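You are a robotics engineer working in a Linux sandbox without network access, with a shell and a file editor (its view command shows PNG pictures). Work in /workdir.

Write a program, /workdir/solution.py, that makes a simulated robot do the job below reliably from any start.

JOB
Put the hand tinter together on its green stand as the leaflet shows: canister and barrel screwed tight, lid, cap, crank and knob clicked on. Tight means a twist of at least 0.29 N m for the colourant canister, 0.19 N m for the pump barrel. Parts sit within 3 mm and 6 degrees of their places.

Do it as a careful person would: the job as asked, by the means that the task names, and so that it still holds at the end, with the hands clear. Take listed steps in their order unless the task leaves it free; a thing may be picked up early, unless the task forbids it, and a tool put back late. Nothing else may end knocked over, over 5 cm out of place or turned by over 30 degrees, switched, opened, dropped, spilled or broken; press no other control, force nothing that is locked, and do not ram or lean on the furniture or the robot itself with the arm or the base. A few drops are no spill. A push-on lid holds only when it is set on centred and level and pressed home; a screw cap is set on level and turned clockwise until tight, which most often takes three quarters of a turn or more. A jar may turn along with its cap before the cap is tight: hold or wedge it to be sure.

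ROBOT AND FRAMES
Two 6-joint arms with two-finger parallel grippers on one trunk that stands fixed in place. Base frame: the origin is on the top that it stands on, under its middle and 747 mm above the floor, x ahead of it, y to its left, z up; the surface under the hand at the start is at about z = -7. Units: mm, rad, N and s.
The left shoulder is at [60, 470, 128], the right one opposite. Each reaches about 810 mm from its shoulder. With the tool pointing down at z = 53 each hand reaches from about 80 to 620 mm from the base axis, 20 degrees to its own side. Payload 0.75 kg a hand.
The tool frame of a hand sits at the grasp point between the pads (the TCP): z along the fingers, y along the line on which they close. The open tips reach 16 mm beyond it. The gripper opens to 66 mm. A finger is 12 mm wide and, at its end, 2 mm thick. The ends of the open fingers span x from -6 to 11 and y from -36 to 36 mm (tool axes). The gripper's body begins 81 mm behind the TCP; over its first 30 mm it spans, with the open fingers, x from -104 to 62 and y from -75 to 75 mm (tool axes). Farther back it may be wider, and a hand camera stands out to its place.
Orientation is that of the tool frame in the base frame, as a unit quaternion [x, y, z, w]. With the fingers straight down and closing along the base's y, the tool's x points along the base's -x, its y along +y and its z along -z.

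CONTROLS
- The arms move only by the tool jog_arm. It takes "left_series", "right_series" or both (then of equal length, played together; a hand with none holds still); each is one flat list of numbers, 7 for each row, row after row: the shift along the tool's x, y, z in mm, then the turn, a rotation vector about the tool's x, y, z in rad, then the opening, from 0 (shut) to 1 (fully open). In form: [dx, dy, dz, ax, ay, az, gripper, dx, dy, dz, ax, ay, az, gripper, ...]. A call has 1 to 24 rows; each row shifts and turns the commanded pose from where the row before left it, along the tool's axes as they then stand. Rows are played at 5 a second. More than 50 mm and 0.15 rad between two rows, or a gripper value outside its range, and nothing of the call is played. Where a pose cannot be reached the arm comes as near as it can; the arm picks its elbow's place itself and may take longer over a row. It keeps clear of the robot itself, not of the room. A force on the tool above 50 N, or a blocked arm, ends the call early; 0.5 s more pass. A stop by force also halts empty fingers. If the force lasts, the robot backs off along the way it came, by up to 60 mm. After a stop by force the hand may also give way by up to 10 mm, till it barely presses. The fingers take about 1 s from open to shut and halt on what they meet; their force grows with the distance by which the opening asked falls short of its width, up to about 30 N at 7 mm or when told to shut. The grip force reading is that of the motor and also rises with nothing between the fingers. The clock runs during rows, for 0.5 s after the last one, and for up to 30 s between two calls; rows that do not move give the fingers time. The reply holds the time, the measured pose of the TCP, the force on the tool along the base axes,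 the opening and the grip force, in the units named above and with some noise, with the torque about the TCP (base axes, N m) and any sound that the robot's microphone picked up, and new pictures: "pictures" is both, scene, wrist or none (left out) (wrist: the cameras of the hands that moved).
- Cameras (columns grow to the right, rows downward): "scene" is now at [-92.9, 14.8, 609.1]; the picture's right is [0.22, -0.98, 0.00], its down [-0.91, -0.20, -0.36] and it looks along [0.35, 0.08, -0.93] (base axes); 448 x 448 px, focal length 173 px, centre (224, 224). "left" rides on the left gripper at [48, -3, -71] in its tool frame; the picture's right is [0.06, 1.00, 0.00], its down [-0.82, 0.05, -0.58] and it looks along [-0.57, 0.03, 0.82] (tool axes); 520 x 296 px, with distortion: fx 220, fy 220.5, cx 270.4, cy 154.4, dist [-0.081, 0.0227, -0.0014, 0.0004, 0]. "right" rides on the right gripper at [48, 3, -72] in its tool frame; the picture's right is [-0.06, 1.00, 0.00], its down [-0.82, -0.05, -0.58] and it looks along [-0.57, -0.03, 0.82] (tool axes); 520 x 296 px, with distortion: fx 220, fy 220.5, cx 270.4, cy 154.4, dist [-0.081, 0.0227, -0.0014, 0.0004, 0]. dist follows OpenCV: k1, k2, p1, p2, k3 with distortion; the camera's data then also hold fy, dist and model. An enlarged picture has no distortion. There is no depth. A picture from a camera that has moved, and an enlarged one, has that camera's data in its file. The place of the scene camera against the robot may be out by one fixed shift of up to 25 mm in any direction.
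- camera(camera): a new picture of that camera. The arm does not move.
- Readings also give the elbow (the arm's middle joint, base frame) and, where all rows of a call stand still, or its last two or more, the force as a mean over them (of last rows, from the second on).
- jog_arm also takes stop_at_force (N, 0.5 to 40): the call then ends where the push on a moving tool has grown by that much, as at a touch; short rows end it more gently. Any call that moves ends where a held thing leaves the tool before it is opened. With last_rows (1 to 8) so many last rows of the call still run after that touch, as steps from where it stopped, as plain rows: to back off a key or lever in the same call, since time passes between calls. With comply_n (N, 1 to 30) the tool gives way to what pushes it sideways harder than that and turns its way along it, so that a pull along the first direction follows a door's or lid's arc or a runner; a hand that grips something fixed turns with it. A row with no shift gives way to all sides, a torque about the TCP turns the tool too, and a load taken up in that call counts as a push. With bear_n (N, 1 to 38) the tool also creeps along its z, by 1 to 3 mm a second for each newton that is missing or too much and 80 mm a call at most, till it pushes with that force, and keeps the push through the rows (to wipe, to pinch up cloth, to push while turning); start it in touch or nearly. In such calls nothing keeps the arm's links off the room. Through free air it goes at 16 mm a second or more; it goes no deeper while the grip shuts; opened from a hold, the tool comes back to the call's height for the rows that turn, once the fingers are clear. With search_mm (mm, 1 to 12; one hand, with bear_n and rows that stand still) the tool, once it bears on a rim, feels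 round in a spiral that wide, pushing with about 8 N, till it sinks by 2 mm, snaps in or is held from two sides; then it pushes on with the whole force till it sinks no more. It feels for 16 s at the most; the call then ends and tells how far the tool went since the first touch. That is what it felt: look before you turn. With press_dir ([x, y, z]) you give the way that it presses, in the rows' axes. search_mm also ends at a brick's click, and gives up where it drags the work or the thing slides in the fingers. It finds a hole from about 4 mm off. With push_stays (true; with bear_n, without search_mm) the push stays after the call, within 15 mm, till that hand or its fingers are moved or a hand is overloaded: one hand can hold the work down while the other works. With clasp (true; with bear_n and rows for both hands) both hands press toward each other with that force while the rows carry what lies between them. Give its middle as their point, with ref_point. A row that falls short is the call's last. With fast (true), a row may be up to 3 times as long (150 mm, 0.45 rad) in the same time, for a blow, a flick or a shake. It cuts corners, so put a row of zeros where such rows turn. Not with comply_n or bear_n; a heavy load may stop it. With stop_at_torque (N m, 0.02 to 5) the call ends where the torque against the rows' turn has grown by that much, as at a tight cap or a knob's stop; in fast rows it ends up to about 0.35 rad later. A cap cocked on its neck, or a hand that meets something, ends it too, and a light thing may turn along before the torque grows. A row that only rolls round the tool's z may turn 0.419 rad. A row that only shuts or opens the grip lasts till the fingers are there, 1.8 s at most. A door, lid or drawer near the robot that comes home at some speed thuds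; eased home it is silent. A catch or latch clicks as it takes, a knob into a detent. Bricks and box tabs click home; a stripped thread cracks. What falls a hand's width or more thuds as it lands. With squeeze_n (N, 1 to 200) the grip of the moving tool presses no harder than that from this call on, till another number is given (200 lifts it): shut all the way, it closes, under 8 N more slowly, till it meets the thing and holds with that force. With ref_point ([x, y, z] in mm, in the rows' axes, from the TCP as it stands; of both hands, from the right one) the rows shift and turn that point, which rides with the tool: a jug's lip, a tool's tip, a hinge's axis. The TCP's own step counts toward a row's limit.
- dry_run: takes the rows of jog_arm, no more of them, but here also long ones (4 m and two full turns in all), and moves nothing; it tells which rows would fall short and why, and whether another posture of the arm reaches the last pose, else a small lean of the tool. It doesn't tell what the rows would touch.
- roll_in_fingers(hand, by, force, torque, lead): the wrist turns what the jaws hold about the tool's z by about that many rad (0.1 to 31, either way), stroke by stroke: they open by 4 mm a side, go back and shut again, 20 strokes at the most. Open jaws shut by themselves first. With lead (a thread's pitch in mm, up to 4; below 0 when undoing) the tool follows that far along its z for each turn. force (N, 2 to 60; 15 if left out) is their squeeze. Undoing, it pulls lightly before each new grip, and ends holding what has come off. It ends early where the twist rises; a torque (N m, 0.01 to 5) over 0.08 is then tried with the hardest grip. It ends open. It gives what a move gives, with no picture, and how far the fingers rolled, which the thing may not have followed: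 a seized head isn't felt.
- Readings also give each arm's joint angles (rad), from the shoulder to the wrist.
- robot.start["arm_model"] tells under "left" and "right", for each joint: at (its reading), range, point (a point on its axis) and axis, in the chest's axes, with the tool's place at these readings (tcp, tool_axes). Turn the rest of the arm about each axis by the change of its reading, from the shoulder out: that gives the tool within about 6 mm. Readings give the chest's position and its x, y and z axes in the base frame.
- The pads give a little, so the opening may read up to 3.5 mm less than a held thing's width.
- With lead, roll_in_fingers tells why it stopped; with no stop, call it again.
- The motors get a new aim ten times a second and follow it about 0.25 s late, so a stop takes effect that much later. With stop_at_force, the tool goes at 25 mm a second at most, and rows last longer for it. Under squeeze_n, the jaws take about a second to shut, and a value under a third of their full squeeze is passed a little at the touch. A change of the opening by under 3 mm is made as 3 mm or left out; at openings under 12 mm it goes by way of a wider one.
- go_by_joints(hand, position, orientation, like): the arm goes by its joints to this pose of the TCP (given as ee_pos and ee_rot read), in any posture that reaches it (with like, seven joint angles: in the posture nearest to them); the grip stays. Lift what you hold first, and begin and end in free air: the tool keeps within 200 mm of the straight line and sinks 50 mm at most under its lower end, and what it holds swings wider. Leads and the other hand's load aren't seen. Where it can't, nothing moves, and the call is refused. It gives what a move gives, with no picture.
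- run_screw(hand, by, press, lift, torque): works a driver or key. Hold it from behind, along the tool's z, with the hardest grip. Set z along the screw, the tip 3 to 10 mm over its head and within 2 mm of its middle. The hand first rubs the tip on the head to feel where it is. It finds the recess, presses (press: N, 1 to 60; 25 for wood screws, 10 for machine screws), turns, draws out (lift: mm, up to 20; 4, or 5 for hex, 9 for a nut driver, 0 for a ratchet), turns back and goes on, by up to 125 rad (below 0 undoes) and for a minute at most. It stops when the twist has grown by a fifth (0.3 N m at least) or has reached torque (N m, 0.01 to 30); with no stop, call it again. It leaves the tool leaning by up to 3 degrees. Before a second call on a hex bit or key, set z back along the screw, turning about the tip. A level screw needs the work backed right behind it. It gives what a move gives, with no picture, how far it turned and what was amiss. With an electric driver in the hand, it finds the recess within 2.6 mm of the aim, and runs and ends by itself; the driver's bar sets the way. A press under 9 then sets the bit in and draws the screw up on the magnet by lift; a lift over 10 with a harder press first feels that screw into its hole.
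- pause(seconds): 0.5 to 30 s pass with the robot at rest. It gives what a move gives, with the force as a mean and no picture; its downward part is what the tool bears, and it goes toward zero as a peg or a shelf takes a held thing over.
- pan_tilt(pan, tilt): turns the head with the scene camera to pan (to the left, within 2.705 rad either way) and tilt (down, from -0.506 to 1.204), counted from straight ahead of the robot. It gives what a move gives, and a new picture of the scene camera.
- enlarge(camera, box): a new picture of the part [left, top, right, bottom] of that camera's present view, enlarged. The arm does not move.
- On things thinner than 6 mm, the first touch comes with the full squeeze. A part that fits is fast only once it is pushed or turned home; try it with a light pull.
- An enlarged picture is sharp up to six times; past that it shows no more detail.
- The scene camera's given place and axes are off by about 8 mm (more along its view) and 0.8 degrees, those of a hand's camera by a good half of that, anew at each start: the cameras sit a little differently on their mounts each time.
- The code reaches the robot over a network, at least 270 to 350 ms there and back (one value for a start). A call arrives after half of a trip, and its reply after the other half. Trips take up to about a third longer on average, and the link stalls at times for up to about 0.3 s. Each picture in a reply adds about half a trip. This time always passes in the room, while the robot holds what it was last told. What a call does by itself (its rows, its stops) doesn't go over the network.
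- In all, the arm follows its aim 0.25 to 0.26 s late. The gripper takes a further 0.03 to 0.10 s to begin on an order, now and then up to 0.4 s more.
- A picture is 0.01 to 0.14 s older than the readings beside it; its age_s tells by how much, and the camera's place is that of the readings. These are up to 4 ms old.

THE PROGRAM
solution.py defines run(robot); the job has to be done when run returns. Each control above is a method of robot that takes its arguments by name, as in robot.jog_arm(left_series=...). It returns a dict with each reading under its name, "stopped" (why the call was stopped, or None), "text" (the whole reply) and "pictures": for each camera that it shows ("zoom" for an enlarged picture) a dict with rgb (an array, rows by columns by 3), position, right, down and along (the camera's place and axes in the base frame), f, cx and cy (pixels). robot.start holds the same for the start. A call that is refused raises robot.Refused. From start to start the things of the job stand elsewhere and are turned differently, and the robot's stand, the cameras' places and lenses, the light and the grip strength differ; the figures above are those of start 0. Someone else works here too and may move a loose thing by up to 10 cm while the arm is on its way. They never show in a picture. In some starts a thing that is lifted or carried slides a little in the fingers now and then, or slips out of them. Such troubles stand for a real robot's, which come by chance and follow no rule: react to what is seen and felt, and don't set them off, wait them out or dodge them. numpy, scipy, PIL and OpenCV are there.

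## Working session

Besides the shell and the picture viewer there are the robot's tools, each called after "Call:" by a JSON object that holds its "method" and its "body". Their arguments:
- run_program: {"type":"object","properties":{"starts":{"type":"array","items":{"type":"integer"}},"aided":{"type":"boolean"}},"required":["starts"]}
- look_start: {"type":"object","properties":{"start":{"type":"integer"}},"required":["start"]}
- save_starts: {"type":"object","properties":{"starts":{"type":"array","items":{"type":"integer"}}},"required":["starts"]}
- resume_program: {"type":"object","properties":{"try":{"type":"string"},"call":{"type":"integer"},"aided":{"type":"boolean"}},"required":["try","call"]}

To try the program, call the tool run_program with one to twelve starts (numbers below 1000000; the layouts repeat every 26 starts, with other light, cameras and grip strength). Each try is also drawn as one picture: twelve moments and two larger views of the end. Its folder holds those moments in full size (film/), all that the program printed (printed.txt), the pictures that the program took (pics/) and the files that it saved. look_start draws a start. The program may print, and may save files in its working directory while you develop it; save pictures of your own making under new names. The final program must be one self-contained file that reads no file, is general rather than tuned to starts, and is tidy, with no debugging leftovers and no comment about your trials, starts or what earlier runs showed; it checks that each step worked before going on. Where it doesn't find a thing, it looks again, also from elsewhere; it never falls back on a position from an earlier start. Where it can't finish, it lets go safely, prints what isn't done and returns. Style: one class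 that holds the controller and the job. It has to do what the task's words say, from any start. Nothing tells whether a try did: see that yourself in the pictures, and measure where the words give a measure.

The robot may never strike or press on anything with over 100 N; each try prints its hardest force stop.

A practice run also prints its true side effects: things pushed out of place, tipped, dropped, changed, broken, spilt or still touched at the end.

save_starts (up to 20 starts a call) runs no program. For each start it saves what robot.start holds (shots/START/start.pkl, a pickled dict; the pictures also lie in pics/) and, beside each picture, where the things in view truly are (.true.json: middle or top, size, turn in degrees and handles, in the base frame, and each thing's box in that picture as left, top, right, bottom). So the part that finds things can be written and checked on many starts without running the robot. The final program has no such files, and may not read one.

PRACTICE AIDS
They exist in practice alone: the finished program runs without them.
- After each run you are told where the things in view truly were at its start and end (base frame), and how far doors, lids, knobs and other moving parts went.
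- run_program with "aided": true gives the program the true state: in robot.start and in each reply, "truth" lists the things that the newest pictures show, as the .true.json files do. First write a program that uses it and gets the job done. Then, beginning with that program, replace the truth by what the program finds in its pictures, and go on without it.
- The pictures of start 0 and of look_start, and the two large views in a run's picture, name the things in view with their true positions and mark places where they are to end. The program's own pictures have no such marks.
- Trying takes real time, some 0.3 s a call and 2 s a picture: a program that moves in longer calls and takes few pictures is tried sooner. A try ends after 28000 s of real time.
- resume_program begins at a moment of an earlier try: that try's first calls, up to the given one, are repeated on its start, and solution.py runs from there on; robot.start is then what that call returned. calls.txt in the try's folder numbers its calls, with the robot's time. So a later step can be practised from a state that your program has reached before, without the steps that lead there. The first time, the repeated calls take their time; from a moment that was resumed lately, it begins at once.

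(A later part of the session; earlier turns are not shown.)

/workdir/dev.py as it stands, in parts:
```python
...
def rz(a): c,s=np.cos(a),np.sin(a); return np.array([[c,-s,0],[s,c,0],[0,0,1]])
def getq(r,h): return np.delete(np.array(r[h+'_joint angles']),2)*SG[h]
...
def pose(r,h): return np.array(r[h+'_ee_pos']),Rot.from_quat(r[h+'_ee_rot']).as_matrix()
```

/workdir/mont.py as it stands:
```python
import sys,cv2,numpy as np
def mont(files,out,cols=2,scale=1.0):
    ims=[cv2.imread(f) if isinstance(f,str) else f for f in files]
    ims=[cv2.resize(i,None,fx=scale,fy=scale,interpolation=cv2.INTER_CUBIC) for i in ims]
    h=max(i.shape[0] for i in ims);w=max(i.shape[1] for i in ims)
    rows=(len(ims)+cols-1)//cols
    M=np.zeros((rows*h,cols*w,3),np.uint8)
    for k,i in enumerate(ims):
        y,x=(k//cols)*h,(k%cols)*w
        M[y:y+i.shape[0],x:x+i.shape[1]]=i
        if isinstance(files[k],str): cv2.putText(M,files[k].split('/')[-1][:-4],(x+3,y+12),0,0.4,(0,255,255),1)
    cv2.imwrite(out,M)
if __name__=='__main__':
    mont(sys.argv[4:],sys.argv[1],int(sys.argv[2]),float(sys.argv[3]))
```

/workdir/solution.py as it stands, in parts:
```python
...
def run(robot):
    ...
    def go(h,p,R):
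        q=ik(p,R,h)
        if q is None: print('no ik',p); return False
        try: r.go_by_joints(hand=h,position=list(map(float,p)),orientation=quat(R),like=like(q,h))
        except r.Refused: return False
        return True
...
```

View /tmp/a.png

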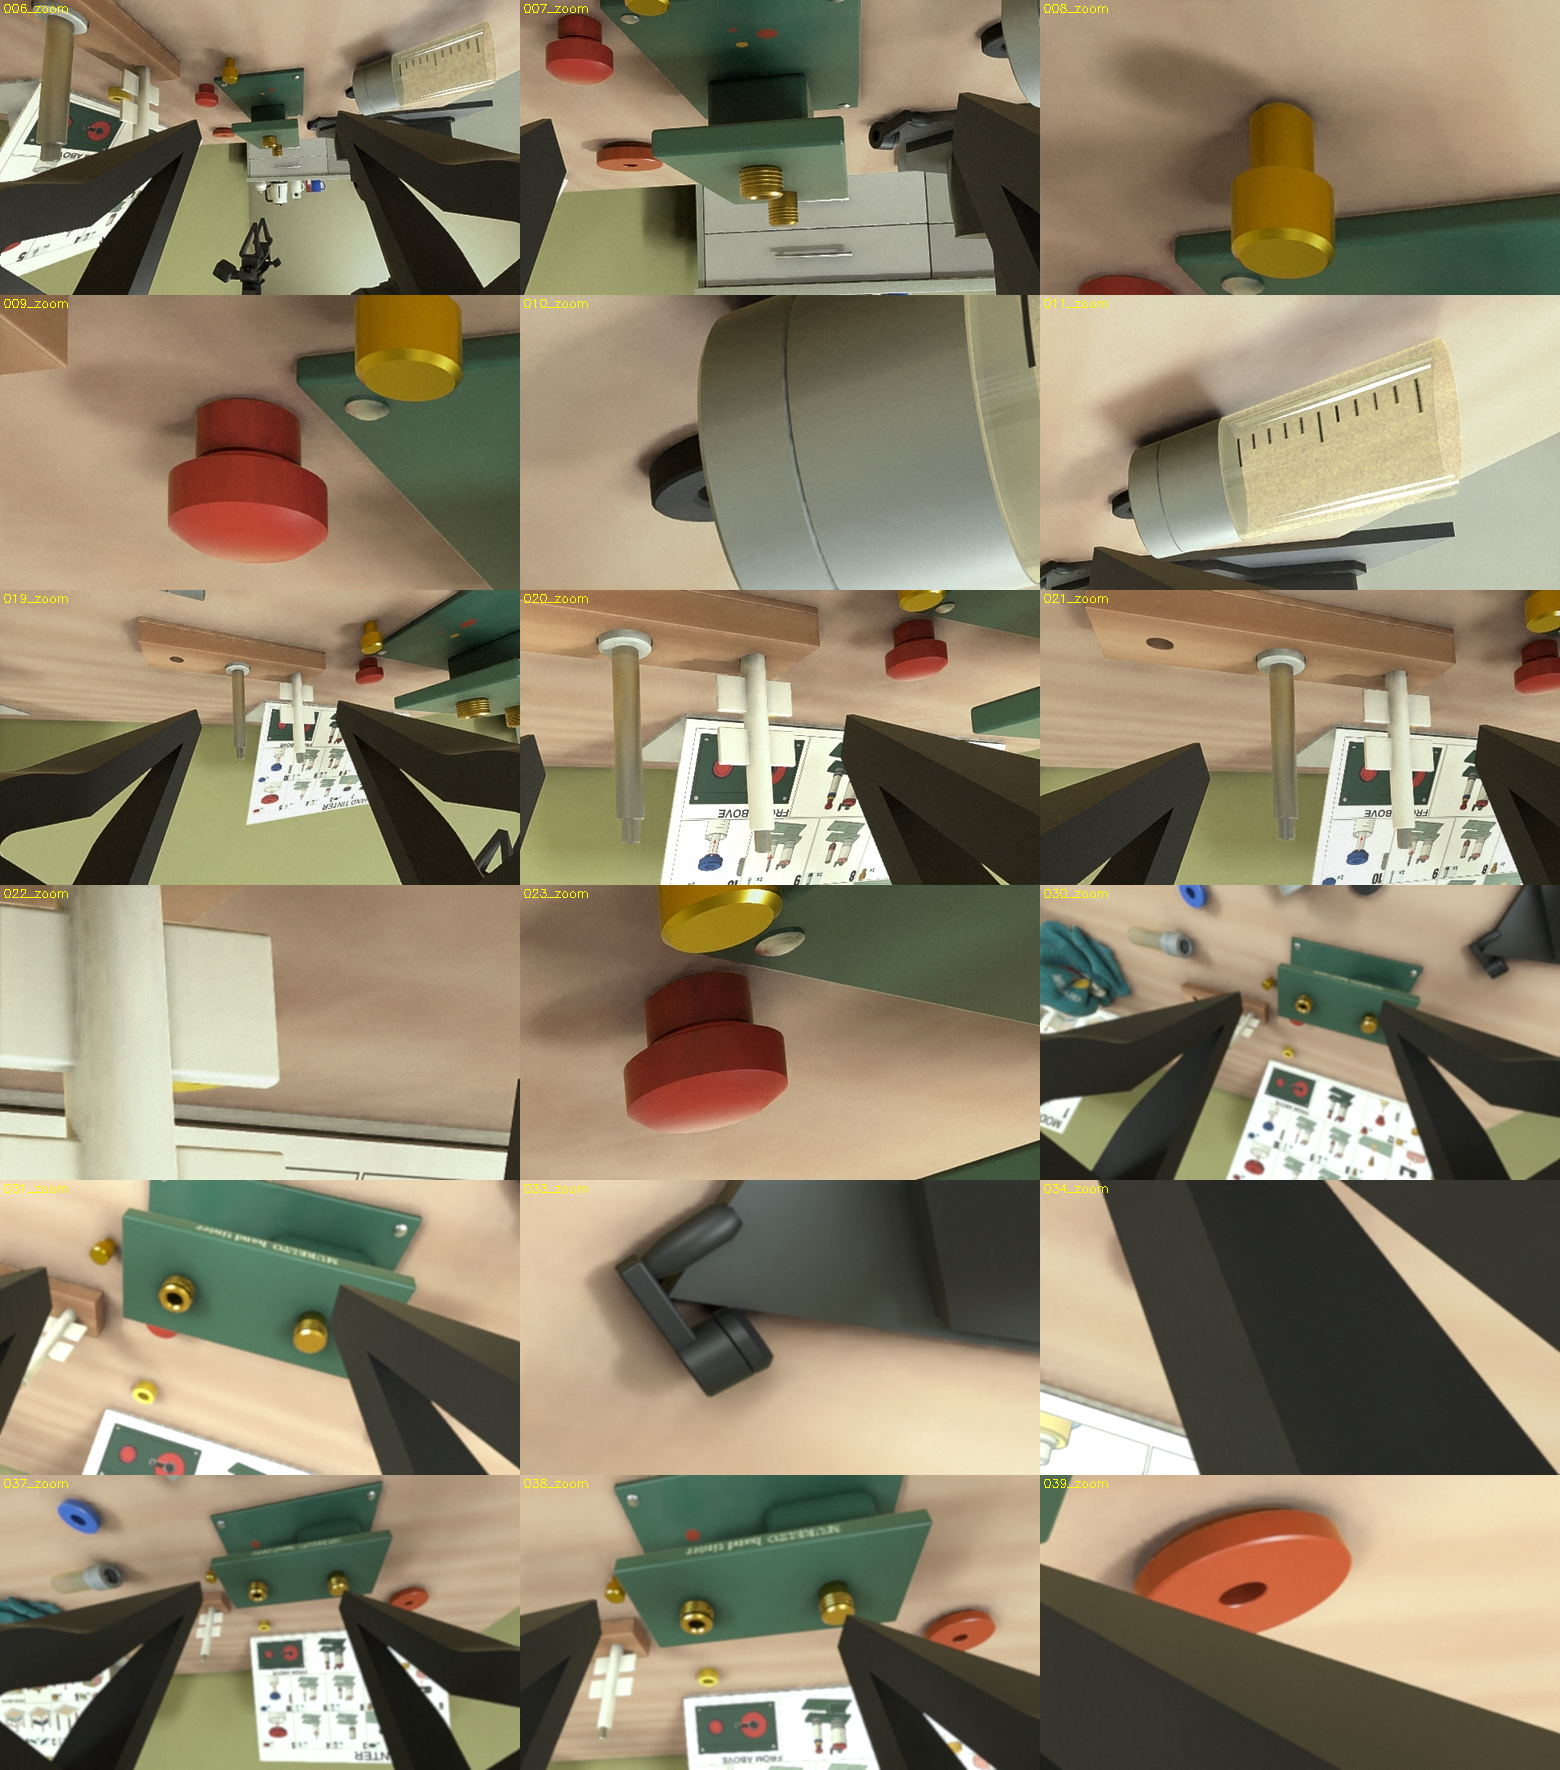

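```bash
mkdir -p /workdir/src; cd /workdir; cat > fit0.py <<'E'
import numpy as np, cv2, pickle
from scipy.spatial.transform import Rotation as Rot
from scipy.ndimage import map_coordinates, gaussian_filter1d
from types import SimpleNamespace as NS
def frame(R=np.eye(3),p=(0,0,0)):
    T=np.eye(4);T[:3,:3]=R;T[:3,3]=p;return T
def twist(v): return frame(Rot.from_rotvec(v[3:]).as_matrix(),v[:3])
def untwist(T): return np.r_[T[:3,3],Rot.from_matrix(T[:3,:3]).as_rotvec()]
inv=np.linalg.inv
def app(T,X): return np.asarray(X)@T[:3,:3].T+T[:3,3]
def view(pic):
    rgb=pic['rgb']; f,cx,cy=pic['f'],pic['cx'],pic['cy']
    if 'dist' in pic:
        K=np.array([[f,0,cx],[0,pic['fy'],cy],[0,0,1]]);K2=K.copy();K2[1,1]=f
        K[:2,2]-=.5;K2[:2,2]-=.5
        rgb=cv2.undistort(rgb,K,np.array(pic['dist']),None,K2)
    U,_,V=np.linalg.svd(np.array([pic['right'],pic['down'],pic['along']]).T)
    return NS(rgb=rgb,img=np.sqrt(rgb.astype(np.float32)+4)*16,f=f,c=np.array([cx,cy])-.5,T=frame(U@V,pic['position']),mask=None)
def proj(v,X): return X[...,:2]/np.maximum(X[...,2:],1e-3)*v.f+v.c
def lathe(prof,at=(0,0)): return NS(kind='lathe',prof=np.array(prof,float),at=np.array([*at,0.]))
def block(lo,hi): return NS(kind='block',lo=np.array(lo,float),hi=np.array(hi,float))
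def inside(shape,P,m=.25):
    out=np.zeros(P.shape[:-1],bool)
    for s in shape:
        if s.kind=='block': out|=np.all((P>s.lo+m)&(P<s.hi-m),-1)
        else:
            r=np.hypot(P[...,0]-s.at[0],P[...,1]-s.at[1]);z=P[...,2]
            near=(r<s.prof[:,0].max()-m)&(z>s.prof[:,1].min()+m)&(z<s.prof[:,1].max()-m)
            r,z=r[near],z[near];ok=np.ones(len(r),bool)
            for dr,dz in((m,m),(m,-m),(-m,m),(-m,-m)):
                odd=np.zeros(len(r),bool)
                for (r0,z0),(r1,z1) in zip(s.prof[:-1],s.prof[1:]):
                    if z0!=z1: odd^=((z0>z+dz)!=(z1>z+dz))&(r+dr<r0+(z+dz-z0)*(r1-r0)/(z1-z0))
                ok&=odd
            out[near]|=ok
    return out
def edges(shape,eye,counts=None,step=2.):
    X=[];D=[];N=[];it=iter(counts) if counts else None
    def cnt(L,lo=2):
        n=next(it) if it else max(lo,int(L/step)); N.append(n); return (np.arange(n)+.5)/n
    for s in shape:
        if s.kind=='block':
            for a in range(3):
                b,c=(a+1)%3,(a+2)%3
                for u in (s.lo,s.hi):
                    for w in (s.lo,s.hi):
                        t=cnt(s.hi[a]-s.lo[a]);P=np.zeros((len(t),3));P[:,a]=s.lo[a]+1+t*(s.hi[a]-s.lo[a]-2);P[:,b]=u[b];P[:,c]=w[c]
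                        X.append(P);D.append(np.tile(np.eye(3)[a],(len(t),1)))
        else:
            e=eye-s.at;rho=np.hypot(*e[:2]);phi=np.arctan2(e[1],e[0])
            for r,z in s.prof:
                if r>0:
                    a=2*np.pi*cnt(2*np.pi*r,16);X.append(np.c_[r*np.cos(a),r*np.sin(a),z+0*a]+s.at);D.append(np.c_[-np.sin(a),np.cos(a),0*a])
            for (r0,z0),(r1,z1) in zip(s.prof[:-1],s.prof[1:]):
                if z1-z0>0.01:
                    k=(r0+(e[2]-z0)*(r1-r0)/(z1-z0))/max(rho,1e-6)
                    for sg in(-1,1):
                        t=cnt(np.hypot(r1-r0,z1-z0),1);a=phi+sg*np.arccos(np.clip(k,-1,1));r=r0+t*(r1-r0)
                        X.append(np.c_[r*np.cos(a),r*np.sin(a),z0+t*(z1-z0)]+s.at+(0 if abs(k)<1 else np.nan));D.append(np.tile([(r1-r0)*np.cos(a),(r1-r0)*np.sin(a),z1-z0],(len(t),1)))
    return np.vstack(X),np.vstack(D),N
STEPS=np.r_[np.arange(.8,12,.8),np.arange(12,150,2.5)]
def hidden(X,eye,shape):
    d=eye-X;d/=np.linalg.norm(d,axis=1,keepdims=True)
    return inside(shape,X[:,None]+d[:,None]*STEPS[:,None]).any(1)
def search(v,u,n,reach):
    t=np.arange(-reach-3,reach+3.01,.5 if reach<10 else 1.);h=t[1]-t[0];tan=np.c_[-n[:,1],n[:,0]]
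    prof=0
    for o in(-1.5,0,1.5):
        P=(u[:,None]+n[:,None]*t[:,None]+o*tan[:,None]).astype(np.float32)
        prof=prof+cv2.remap(v.img,P[...,0],P[...,1],cv2.INTER_LINEAR,borderMode=cv2.BORDER_REPLICATE)/3
    g=np.linalg.norm(gaussian_filter1d(prof,1./h,axis=1,order=1),axis=2)/h
    pk=(g[:,1:-1]>g[:,:-2])&(g[:,1:-1]>=g[:,2:])&(np.abs(t[1:-1])<=reach)
    sc=np.where(pk,np.sqrt(g[:,1:-1])*np.exp(-.5*(t[1:-1]/reach)**2),0);k=sc.argmax(1)+1;i=np.arange(len(u))
    a,b,c=g[i,k-1],g[i,k],g[i,k+1]
    return t[k]+h*.5*(a-c)/np.minimum(a-2*b+c,-1e-6),np.where(sc.max(1)>0,b,0)
def visible(v,Tc,things,i,step=None):
    shape,T=things[i];M=inv(Tc)@T;eye=inv(M)[:3,3]
    step=step or max(.7,5*np.linalg.norm(M[:3,3])/v.f)
    X,D,N=edges(shape,eye,step=step);ok=~np.isnan(X[:,0]);X=np.nan_to_num(X)
    C=app(M,X);u=proj(v,C);H,W=v.img.shape[:2]
    ok&=(C[:,2]>10)&(u[:,0]>3)&(u[:,0]<W-4)&(u[:,1]>3)&(u[:,1]<H-4)
    if v.mask is not None: ok[ok]=v.mask[u[ok,1].astype(int),u[ok,0].astype(int)]==0
    for s2,T2 in things:
        if ok.any():
            M2=inv(T2)@T;ok[ok]=~hidden(app(M2,X[ok]),app(M2,eye),s2)
    d=proj(v,app(M,X+D/np.linalg.norm(D,axis=1,keepdims=True)*.01))-u;d/=np.linalg.norm(d,axis=1,keepdims=True)+1e-12
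    return X,ok,N,u,np.c_[d[:,1],-d[:,0]]
def draw(v,Tc,things,k=2):
    im=cv2.resize(v.rgb[...,::-1],None,fx=k,fy=k,interpolation=cv2.INTER_CUBIC)
    for i in range(len(things)):
        X,ok,N,u,n=visible(v,Tc,things,i)
        for p in u[ok]: cv2.circle(im,(int((p[0]+.5)*k*16-8),int((p[1]+.5)*k*16-8)),14,(255,255,0),-1,cv2.LINE_AA,4)
    return im
E
python3 - <<'E'
from fit0 import *
import json
np.set_printoptions(precision=1,suppress=True)
def load(f):
    d=json.load(open(f+'.json'));d['rgb']=cv2.imread(f+'.png')[...,::-1].copy();return view(d)
v=load('runs/003_start0/pics/006_zoom')
k=1.7
pts={(403,389,10):(126,78),(431,124,7):(426,106),(315,148,19):(368,204),(259,96,17):(415,272),(108,219,1):(213,423),(145,1,10):(506,431),(330,59,110):(484,131),(326,-6,103):(571,157)}
from scipy.optimize import least_squares
X=np.array(list(pts),float);u=np.array(list(pts.values()))/k-.2
f=lambda x:np.r_[(proj(v,app(inv(v.T@twist(x)),X))-u).ravel(),x[:3]/30]
r=least_squares(f,np.zeros(6));print(r.x[:3],np.degrees(r.x[3:]),r.fun)
Tc=v.T@twist(r.x)
w=load('runs/003_start0/pics/007_zoom')
def bp(v,u,z):
    d=Tc[:3,:3]@np.r_[(np.array(u)-v.c)/v.f,1];return Tc[:3,3]+d*(z-Tc[2,3])/d[2]
b=[bp(w,u,-2) for u in[(12,220),(279,289),(329,146)]];print(b,np.linalg.norm(b[0]-b[1]),np.linalg.norm(b[1]-b[2]),(b[0]+b[2])/2,np.degrees(np.arctan2(*(b[1]-b[0])[1::-1])))
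for z in(45,55,65):
    b=[bp(w,u,z) for u in[(43,49),(307,111),(265,222)]];print(z,np.linalg.norm(b[0]-b[1]),np.linalg.norm(b[1]-b[2]),(b[0]+b[2])/2,bp(w,(79,99),z+18),bp(w,(219,137),z+11))
pickle.dump(twist(r.x),open('/tmp/sc0.pkl','wb'))
E
```

```text
[  5.    0.6 -13.9] [0.1 0.  0.2] [ 0.2  0.2 -0.   0.3 -0.5 -1.2 -0.3  0.6  0.3  0.1 -0.1  0.1  0.2 -0.2
  0.3  0.1  0.2  0.  -0.5]
[array([197.1, 312.3,  -2. ]), array([185.7, 133.4,  -2. ]), array([293.9, 126.6,  -2. ])] 179.30308228565136 108.35195833998219 [245.5 219.4  -2. ] -93.63722688964438
45 174.30130799114505 81.08106038413884 [250.6 226.7  45. ] [253.5 268.5  63. ] [249.7 181.4  56. ]
55 171.2798827604565 79.67556111164878 [244.6 222.9  55. ] [247.3 263.9  73. ] [243.6 178.4  66. ]
65 168.25845752976804 78.27006183915867 [238.6 219.2  65. ] [241.  259.2  83. ] [237.5 175.3  76. ]
```

```bash
cd /workdir; cat > ba0.py <<'E'
from fit0 import *
from dev import getq,pose,rz
from scipy.optimize import least_squares
import json,sys
np.set_printoptions(precision=2,suppress=True,linewidth=200)
D0=dict(bl=90,bw=55,bh=5,tl=85,tw=40,t0=54,t1=66,tx=0,ty=0,c0=-60,c1=0,cw=22,ax=-42,ay=0,ar=9,ah=84,px=43,py=0,pr=9,ph=77,sx=245.5,sy=219.4,syaw=-93.6)
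def cyl(r,z0,z1,ri=0,at=(0,0)): return lathe([(ri,z0),(r,z0),(r,z1),(ri,z1)]+([(ri,z0)] if ri else []),at)
def world(d):
    d=NS(**d)
    stand=[block((-d.bl,-d.bw,0),(d.bl,d.bw,d.bh)),block((d.tx-d.tl,d.ty-d.tw,d.t0),(d.tx+d.tl,d.ty+d.tw,d.t1)),block((d.c0,-d.cw,d.bh),(d.c1,d.cw,d.t0)),cyl(d.ar,d.t1,d.ah,at=(d.ax,d.ay)),cyl(d.pr,d.t1,d.ph,at=(d.px,d.py))]
    at=lambda x,y:frame(p=(x,y,-7))
    return [(stand,frame(rz(np.radians(d.syaw)),(d.sx,d.sy,-7))),([cyl(19,0,8,10)],at(108,219)),([cyl(12,0,14,6.5)],at(431,124)),([cyl(29,8,17,6.5),cyl(23,0,8)],at(403,389)),([cyl(17,7,17,6.5),cyl(11,0,7)],at(145,1)),([cyl(15,14,24),cyl(10,0,14)],at(315,148)),([cyl(8,12,23),cyl(5,0,12)],at(259,96))]
def fingers(v,Ttool,width):
    m=np.zeros(v.img.shape[:2],np.uint8)
    g=v.rgb.max(2)<75
    n,lab,st,_=cv2.connectedComponentsWithStats(g.astype(np.uint8))
    for i in range(1,n):
        if st[i,1]+st[i,3]>=m.shape[0]-6 and st[i,4]>1500: m[lab==i]=1
    return cv2.dilate(m,np.ones((9,9)))
def measure(v,Tc,things,reach):
    out=[]
    for i in range(len(things)):
        X,ok,N,u,n=visible(v,Tc,things,i)
        if ok.sum()<4: continue
        t,g=search(v,u[ok],n[ok],reach)
        out.append((i,X[ok],ok,N,u[ok]+t[:,None]*n[ok],n[ok],np.clip(g/8,0,1)))
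    return out
def fitcam(v,Tc,things,reaches=(24,16,10,6,4,3,2)):
    for reach in reaches:
        ms=measure(v,Tc,things,reach)
        X=np.vstack([app(things[m[0]][1],m[1]) for m in ms]);u,n,w=[np.concatenate([m[k] for m in ms]) for k in(4,5,6)]
        f=lambda x:np.r_[w*((proj(v,app(inv(Tc@twist(x)),X))-u)*n).sum(1),x[:3]*reach/20]
        r=least_squares(f,np.zeros(6),loss='cauchy',f_scale=reach/5,x_scale=[1,1,1,.005,.005,.005]);Tc=Tc@twist(r.x)
    return Tc,np.mean((np.abs(r.fun[:-3])<.6)&(w>.5))
def views(run):
    out=[];last=None
    for n,k,r in pickle.load(open(f'runs/{run}/log.pkl','rb')):
        if 'left_ee_pos' in r: last=r
        if n in('camera','enlarge'):
            v=view(list(r['pictures'].values())[0]);v.cam=k['camera'];v.r=last
            if v.cam!='scene': v.mask=fingers(v,None,None)
            out.append(v)
    return out
if __name__=='__main__':
    from mont import mont
    vs=[v for v in views('005_start0') if v.cam=='left']
    th=world(D0);ims=[]
    for v in vs:
        best=max((fitcam(v,v.T@twist([0,0,0,a,b,0]),th) for a,b in[(0,0),(.06,0),(-.06,0),(0,.06),(0,-.06)]),key=lambda t:t[1])
        v.Tc=best[0];p,R=pose(v.r,'left');Tt=frame(R,p);E=untwist(inv(Tt)@v.Tc@inv(v.T)@Tt)
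        print(round(best[1],2),E[:3],np.degrees(E[3:]),getq(v.r,'left'))
        ims.append(draw(v,v.Tc,th,1))
    pickle.dump(vs,open('/tmp/vs.pkl','wb'))
    mont(ims[:6],'/tmp/a.png',3)
E
time python3 ba0.py
```

```text
0.48 [15.91  0.08  9.23] [ 3.42 -2.46 -1.25] [-0.73 -0.19  1.84 -0.    1.51  2.08]
0.53 [-13.52 -14.8   -8.06] [-3.6  -0.99 -1.53] [-1.2  -0.14  1.57  0.    1.74 -1.94]
0.48 [-12.91 -12.48  -3.36] [-0.8  -0.28 -1.43] [-1.15 -0.01  1.59 -0.    1.57 -2.57]
0.45 [-42.98   9.49  -4.78] [-1.23  6.28 -1.14] [-1.16 -0.18  1.51  0.    1.85 -1.01]
0.38 [10.15 -0.68  3.65] [ 2.56 -0.62 -0.55] [-0.67 -0.15  1.68 -0.01  1.57  2.14]
0.42 [-37.85  -1.52  -5.59] [-3.52  5.57 -1.3 ] [-1.18 -0.15  1.54 -0.    1.78 -1.05]
0.45 [-7.16 -9.68 -2.53] [-1.69 -2.23 -1.71] [-1.07  0.03  1.43 -0.    1.7  -2.07]
0.37 [17.81 -1.35 10.1 ] [ 2.4  -2.3  -1.17] [-0.69  0.09  1.2   0.02  1.89  2.2 ]
0.48 [-5.22 -4.51 -1.07] [-0.4  -2.5  -1.65] [-1.13  0.12  1.24 -0.    1.79 -2.21]
0.42 [-6.59 10.12 -6.22] [-1.38  2.5  -0.97] [-1.05 -0.38  1.97  0.    1.56 -0.21]
0.4 [-16.06   6.    -5.44] [-2.14  5.11 -1.22] [-1.02 -0.43  1.99 -0.    1.6  -0.1 ]
0.51 [ 8.67 15.54  1.73] [ 3.65  1.54 -0.78] [-0.86 -0.27  1.85  0.    1.57  1.1 ]
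0.48 [  0.61 -26.24  -2.62] [-3.08 -3.31 -1.53] [-1.38 -0.    1.33  0.12  1.81 -2.58]
0.36 [ 17.92 -14.09  11.2 ] [ 0.14 -3.75 -0.99] [-0.8   0.13  1.27  0.    1.76  2.53]
0.49 [-0.96 20.57  0.46] [ 2.91  3.24 -1.07] [-0.76 -0.28  1.65 -0.    1.78  0.8 ]
0.53 [-12.79 -11.71  -7.49] [-4.51 -0.27 -1.24] [-1.15 -0.22  1.91 -0.    1.46 -1.67]
0.43 [11.36  4.23  0.65] [ 3.15 -0.1  -0.96] [-0.74 -0.13  1.54  0.    1.75  1.93]
0.52 [ 3.2  16.   -0.57] [ 1.11  1.93 -1.14] [-0.73 -0.34  1.74 -0.    1.76  0.47]
0.43 [ -8.35 -19.15   2.38] [-2.21 -1.51 -1.48] [-1.33  0.18  1.19  0.19  1.82 -2.56]
0.44 [ 14.92 -10.99   8.63] [ 1.56 -4.32 -1.86] [-0.66 -0.2   1.84 -0.17  1.46  2.67]
0.49 [-15.23  -6.32  -9.04] [-3.82  0.33 -1.05] [-1.03 -0.27  1.87 -0.    1.56 -1.45]
0.58 [  1.46 -19.09   5.09] [-1.59 -3.54 -1.12] [-1.   -0.04  1.7  -0.    1.51 -2.9 ]
0.49 [-15.28  22.61  -9.38] [ 0.84  4.22 -1.36] [-1.09 -0.45  1.71 -0.    1.9  -0.09]
0.53 [-9.95 12.54  0.32] [ 0.58  4.98 -0.84] [-0.75 -0.24  1.85 -0.    1.54  0.44]
0.45 [-12.52 -13.71  -5.19] [-5.04  0.19 -1.54] [-1.09 -0.38  2.07 -0.01  1.31 -1.53]
0.58 [ 0.07 19.27  1.5 ] [ 2.98  3.01 -0.85] [-0.73 -0.27  1.71  0.    1.73  0.88]
0.47 [11.91 13.82  4.99] [ 3.59  0.74 -0.89] [-0.79 -0.23  1.75 -0.    1.63  1.26]
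0.57 [-14.67  -7.85 -10.73] [-2.59 -0.73 -1.2 ] [-1.2  -0.22  1.7  -0.    1.69 -1.87]
0.58 [ -4.63 -28.41   1.92] [-3.   -1.67 -1.64] [-1.02  0.14  1.25 -0.09  1.79 -2.9 ]
0.46 [-10.99  21.87  -8.89] [ 1.38  3.96 -1.03] [-1.11 -0.38  1.89 -0.    1.65 -0.11]
0.48 [-11.7   17.97  -5.94] [ 1.11  4.63 -1.41] [-0.7  -0.46  1.77  0.    1.87  0.36]
0.5 [ 6.81 14.96  7.7 ] [ 3.31  1.42 -0.65] [-0.82 -0.08  1.74  0.08  1.64  0.97]
0.43 [-23.13 -19.75  -8.79] [-3.26  0.88 -1.68] [-1.31 -0.08  1.48  0.    1.78 -2.24]
0.53 [ 0.37 19.51  3.44] [ 3.81  3.   -1.03] [-0.62 -0.26  1.74 -0.    1.67  1.02]
0.56 [ 2.41 10.96 -2.46] [ 1.52  2.87 -1.29] [-0.77 -0.46  1.91  0.    1.7   0.84]
0.41 [-3.92  9.42 -3.77] [-0.97  2.92 -0.64] [-0.77 -0.4   2.09  0.    1.46  0.15]
0.45 [-6.33 28.27  7.16] [3.78 3.08 0.52] [-1.34 -0.25  1.93  0.45  1.58  0.1 ]
0.52 [13.11  9.52  7.  ] [ 3.47  0.1  -1.02] [-0.73 -0.24  1.8   0.01  1.6   1.46]
0.4 [16.05  5.63  9.91] [ 3.27 -1.06 -1.1 ] [-0.75  0.    1.46  0.01  1.7   1.72]
0.44 [-18.38  23.87  -8.15] [ 0.81  4.27 -1.28] [-0.98 -0.5   1.75 -0.    1.91 -0.21]
real	0m43.860s
user	0m43.669s
sys	0m0.439s
```

View /tmp/a.png

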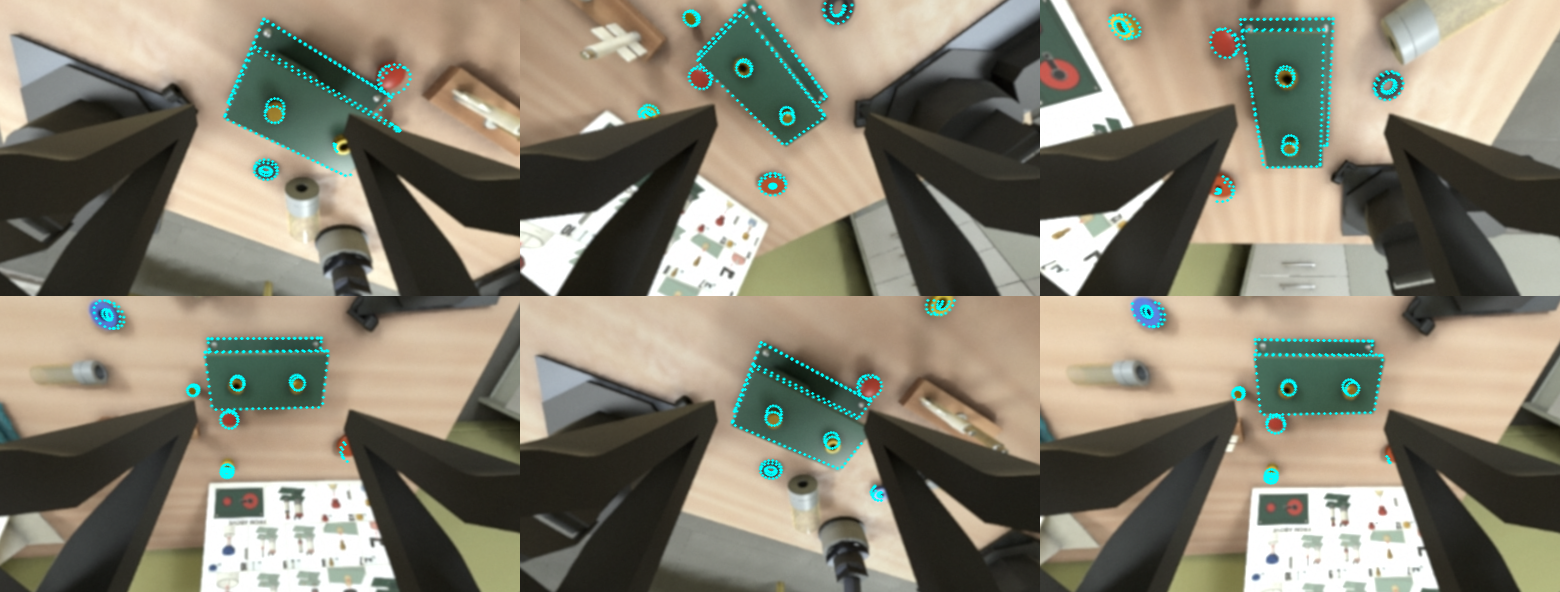

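```bash
cd /workdir; cat > ba1.py <<'E'
from ba0 import *
from mont import mont
def bundle(groups,d,keys,world,reaches,verbose=True):
    d=dict(d)
    for reach in reaches:
        th=world(d)
        for g in groups: g.ms=[(v,measure(v,g.Tc,th,reach*getattr(v,'k',1))) for v in g.views]
        for it in range(2):
            def pts(g,th):
                return [np.vstack([app(th[i][1],np.nan_to_num(edges(th[i][0],app(inv(th[i][1]),g.Tc[:3,3]),N)[0][ok])) for i,X,ok,N,u,n,w in ms]) for v,ms in g.ms if ms]
            def res(g,Xs,Tc):
                return np.concatenate([np.concatenate([m[6] for m in ms])*((proj(v,app(inv(Tc),X))-np.vstack([m[4] for m in ms]))*np.vstack([m[5] for m in ms])).sum(1) for (v,ms),X in zip([a for a in g.ms if a[1]],Xs)])
            th=world(d);ths=[world({**d,k:d[k]+.01}) for k in keys];K=len(keys);n=K+6*len(groups);H=np.zeros((n,n));b=np.zeros(n);allr=[]
            for j,g in enumerate(groups):
                X=pts(g,th);r=res(g,X,g.Tc)
                J=np.array([(res(g,pts(g,t),g.Tc)-r)/.01 for t in ths]+[(res(g,X,g.Tc@twist(e*1e-4))-r)/1e-4 for e in np.eye(6)]).T
                W=1/(1+(r/(reach/5))**2)*getattr(g,'w',1);ix=np.r_[:K,K+6*j:K+6*j+6];H[np.ix_(ix,ix)]+=J.T@(J*W[:,None]);b[ix]+=J.T@(W*r);allr.append(r)
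            x=-np.linalg.solve(H+np.eye(n)*.05,b)
            for i,k in enumerate(keys): d[k]+=x[i]
            for j,g in enumerate(groups): g.Tc=g.Tc@twist(x[K+6*j:K+6*j+6])
        if verbose: print(reach,np.median(np.abs(np.concatenate(allr))),flush=True)
    print({k:round(float(d[k]),2) for k in keys})
    return d
def load(f):
    d=json.load(open(f+'.json'));d['rgb']=cv2.imread(f+'.png')[...,::-1].copy();return view(d)
if __name__=='__main__':
    vs=pickle.load(open('/tmp/vs.pkl','rb'));groups=[NS(views=[v],Tc=v.Tc,w=.3) for v in vs]
    sc=[load(f'runs/003_start0/pics/00{i}_zoom') for i in(6,7,8,9)]
    groups.append(NS(views=sc,Tc=sc[0].T@pickle.load(open('/tmp/sc0.pkl','rb'))))
    keys=list(D0)
    d=bundle(groups,D0,keys,world,(6,4,3,3))
    v6=views('006_start0');th=world(d);ims=[]
    for i in(0,6,11,15,18,21):
        v=v6[i]
        best=max((fitcam(v,v.T@twist([0,0,0,a,b,0]),th) for a in(-.06,0,.06) for b in (-.06,0,.06)),key=lambda t:t[1]);print(i,v.cam,v.f,best[1])
        g=NS(views=[w for w in v6 if np.abs(w.T-v.T)[:3,3].max()<1.5 and w.f<700],Tc=best[0]);groups.append(g)
        for w in g.views: w.k=2 if w.f>300 else 1
    d=bundle(groups,d,keys,world,(6,4,3,3,2,2))
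    th=world(d)
    for g in groups[-6:]: ims.append(draw(g.views[min(1,len(g.views)-1)],g.Tc,th,1))
    mont(ims,'/tmp/a.png',3)
    pickle.dump((groups,d),open('/tmp/ba1.pkl','wb'))
E
time python3 ba1.py
```

```text
6 0.6842618307526653
4 0.5516802870599347
3 0.49129868740097693
3 0.471293848670059
{'bl': 89.79, 'bw': 54.95, 'bh': 0.25, 'tl': 85.4, 'tw': 39.37, 't0': 54.12, 't1': 67.83, 'tx': 0.23, 'ty': -3.59, 'c0': -64.33, 'c1': -4.03, 'cw': 15.59, 'ax': -40.12, 'ay': -3.13, 'ar': 9.02, 'ah': 86.3, 'px': 45.36, 'py': -1.68, 'pr': 7.87, 'ph': 76.49, 'sx': 245.39, 'sy': 219.8, 'syaw': -93.68}
0 right 204.0 0.4768611670020121
6 right 204.0 0.2903225806451613
11 left 204.0 0.5811688311688312
15 left 204.0 0.5368956743002544
18 left 204.0 0.5492957746478874
21 left 204.0 0.6015037593984962
6 0.6443093225491683
4 0.5520865136509125
3 0.4865534800981504
3 0.4753868956299587
2 0.39547520224041444
2 0.38691457313656663
{'bl': 89.95, 'bw': 55.65, 'bh': 0.28, 'tl': 84.96, 'tw': 39.62, 't0': 56.7, 't1': 67.84, 'tx': -0.18, 'ty': -5.16, 'c0': -69.44, 'c1': -4.65, 'cw': 16.17, 'ax': -40.69, 'ay': -4.76, 'ar': 9.03, 'ah': 86.69, 'px': 45.72, 'py': -4.09, 'pr': 7.65, 'ph': 76.64, 'sx': 245.94, 'sy': 219.85, 'syaw': -93.59}
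real	1m21.791s
user	1m22.311s
sys	0m0.475s
```

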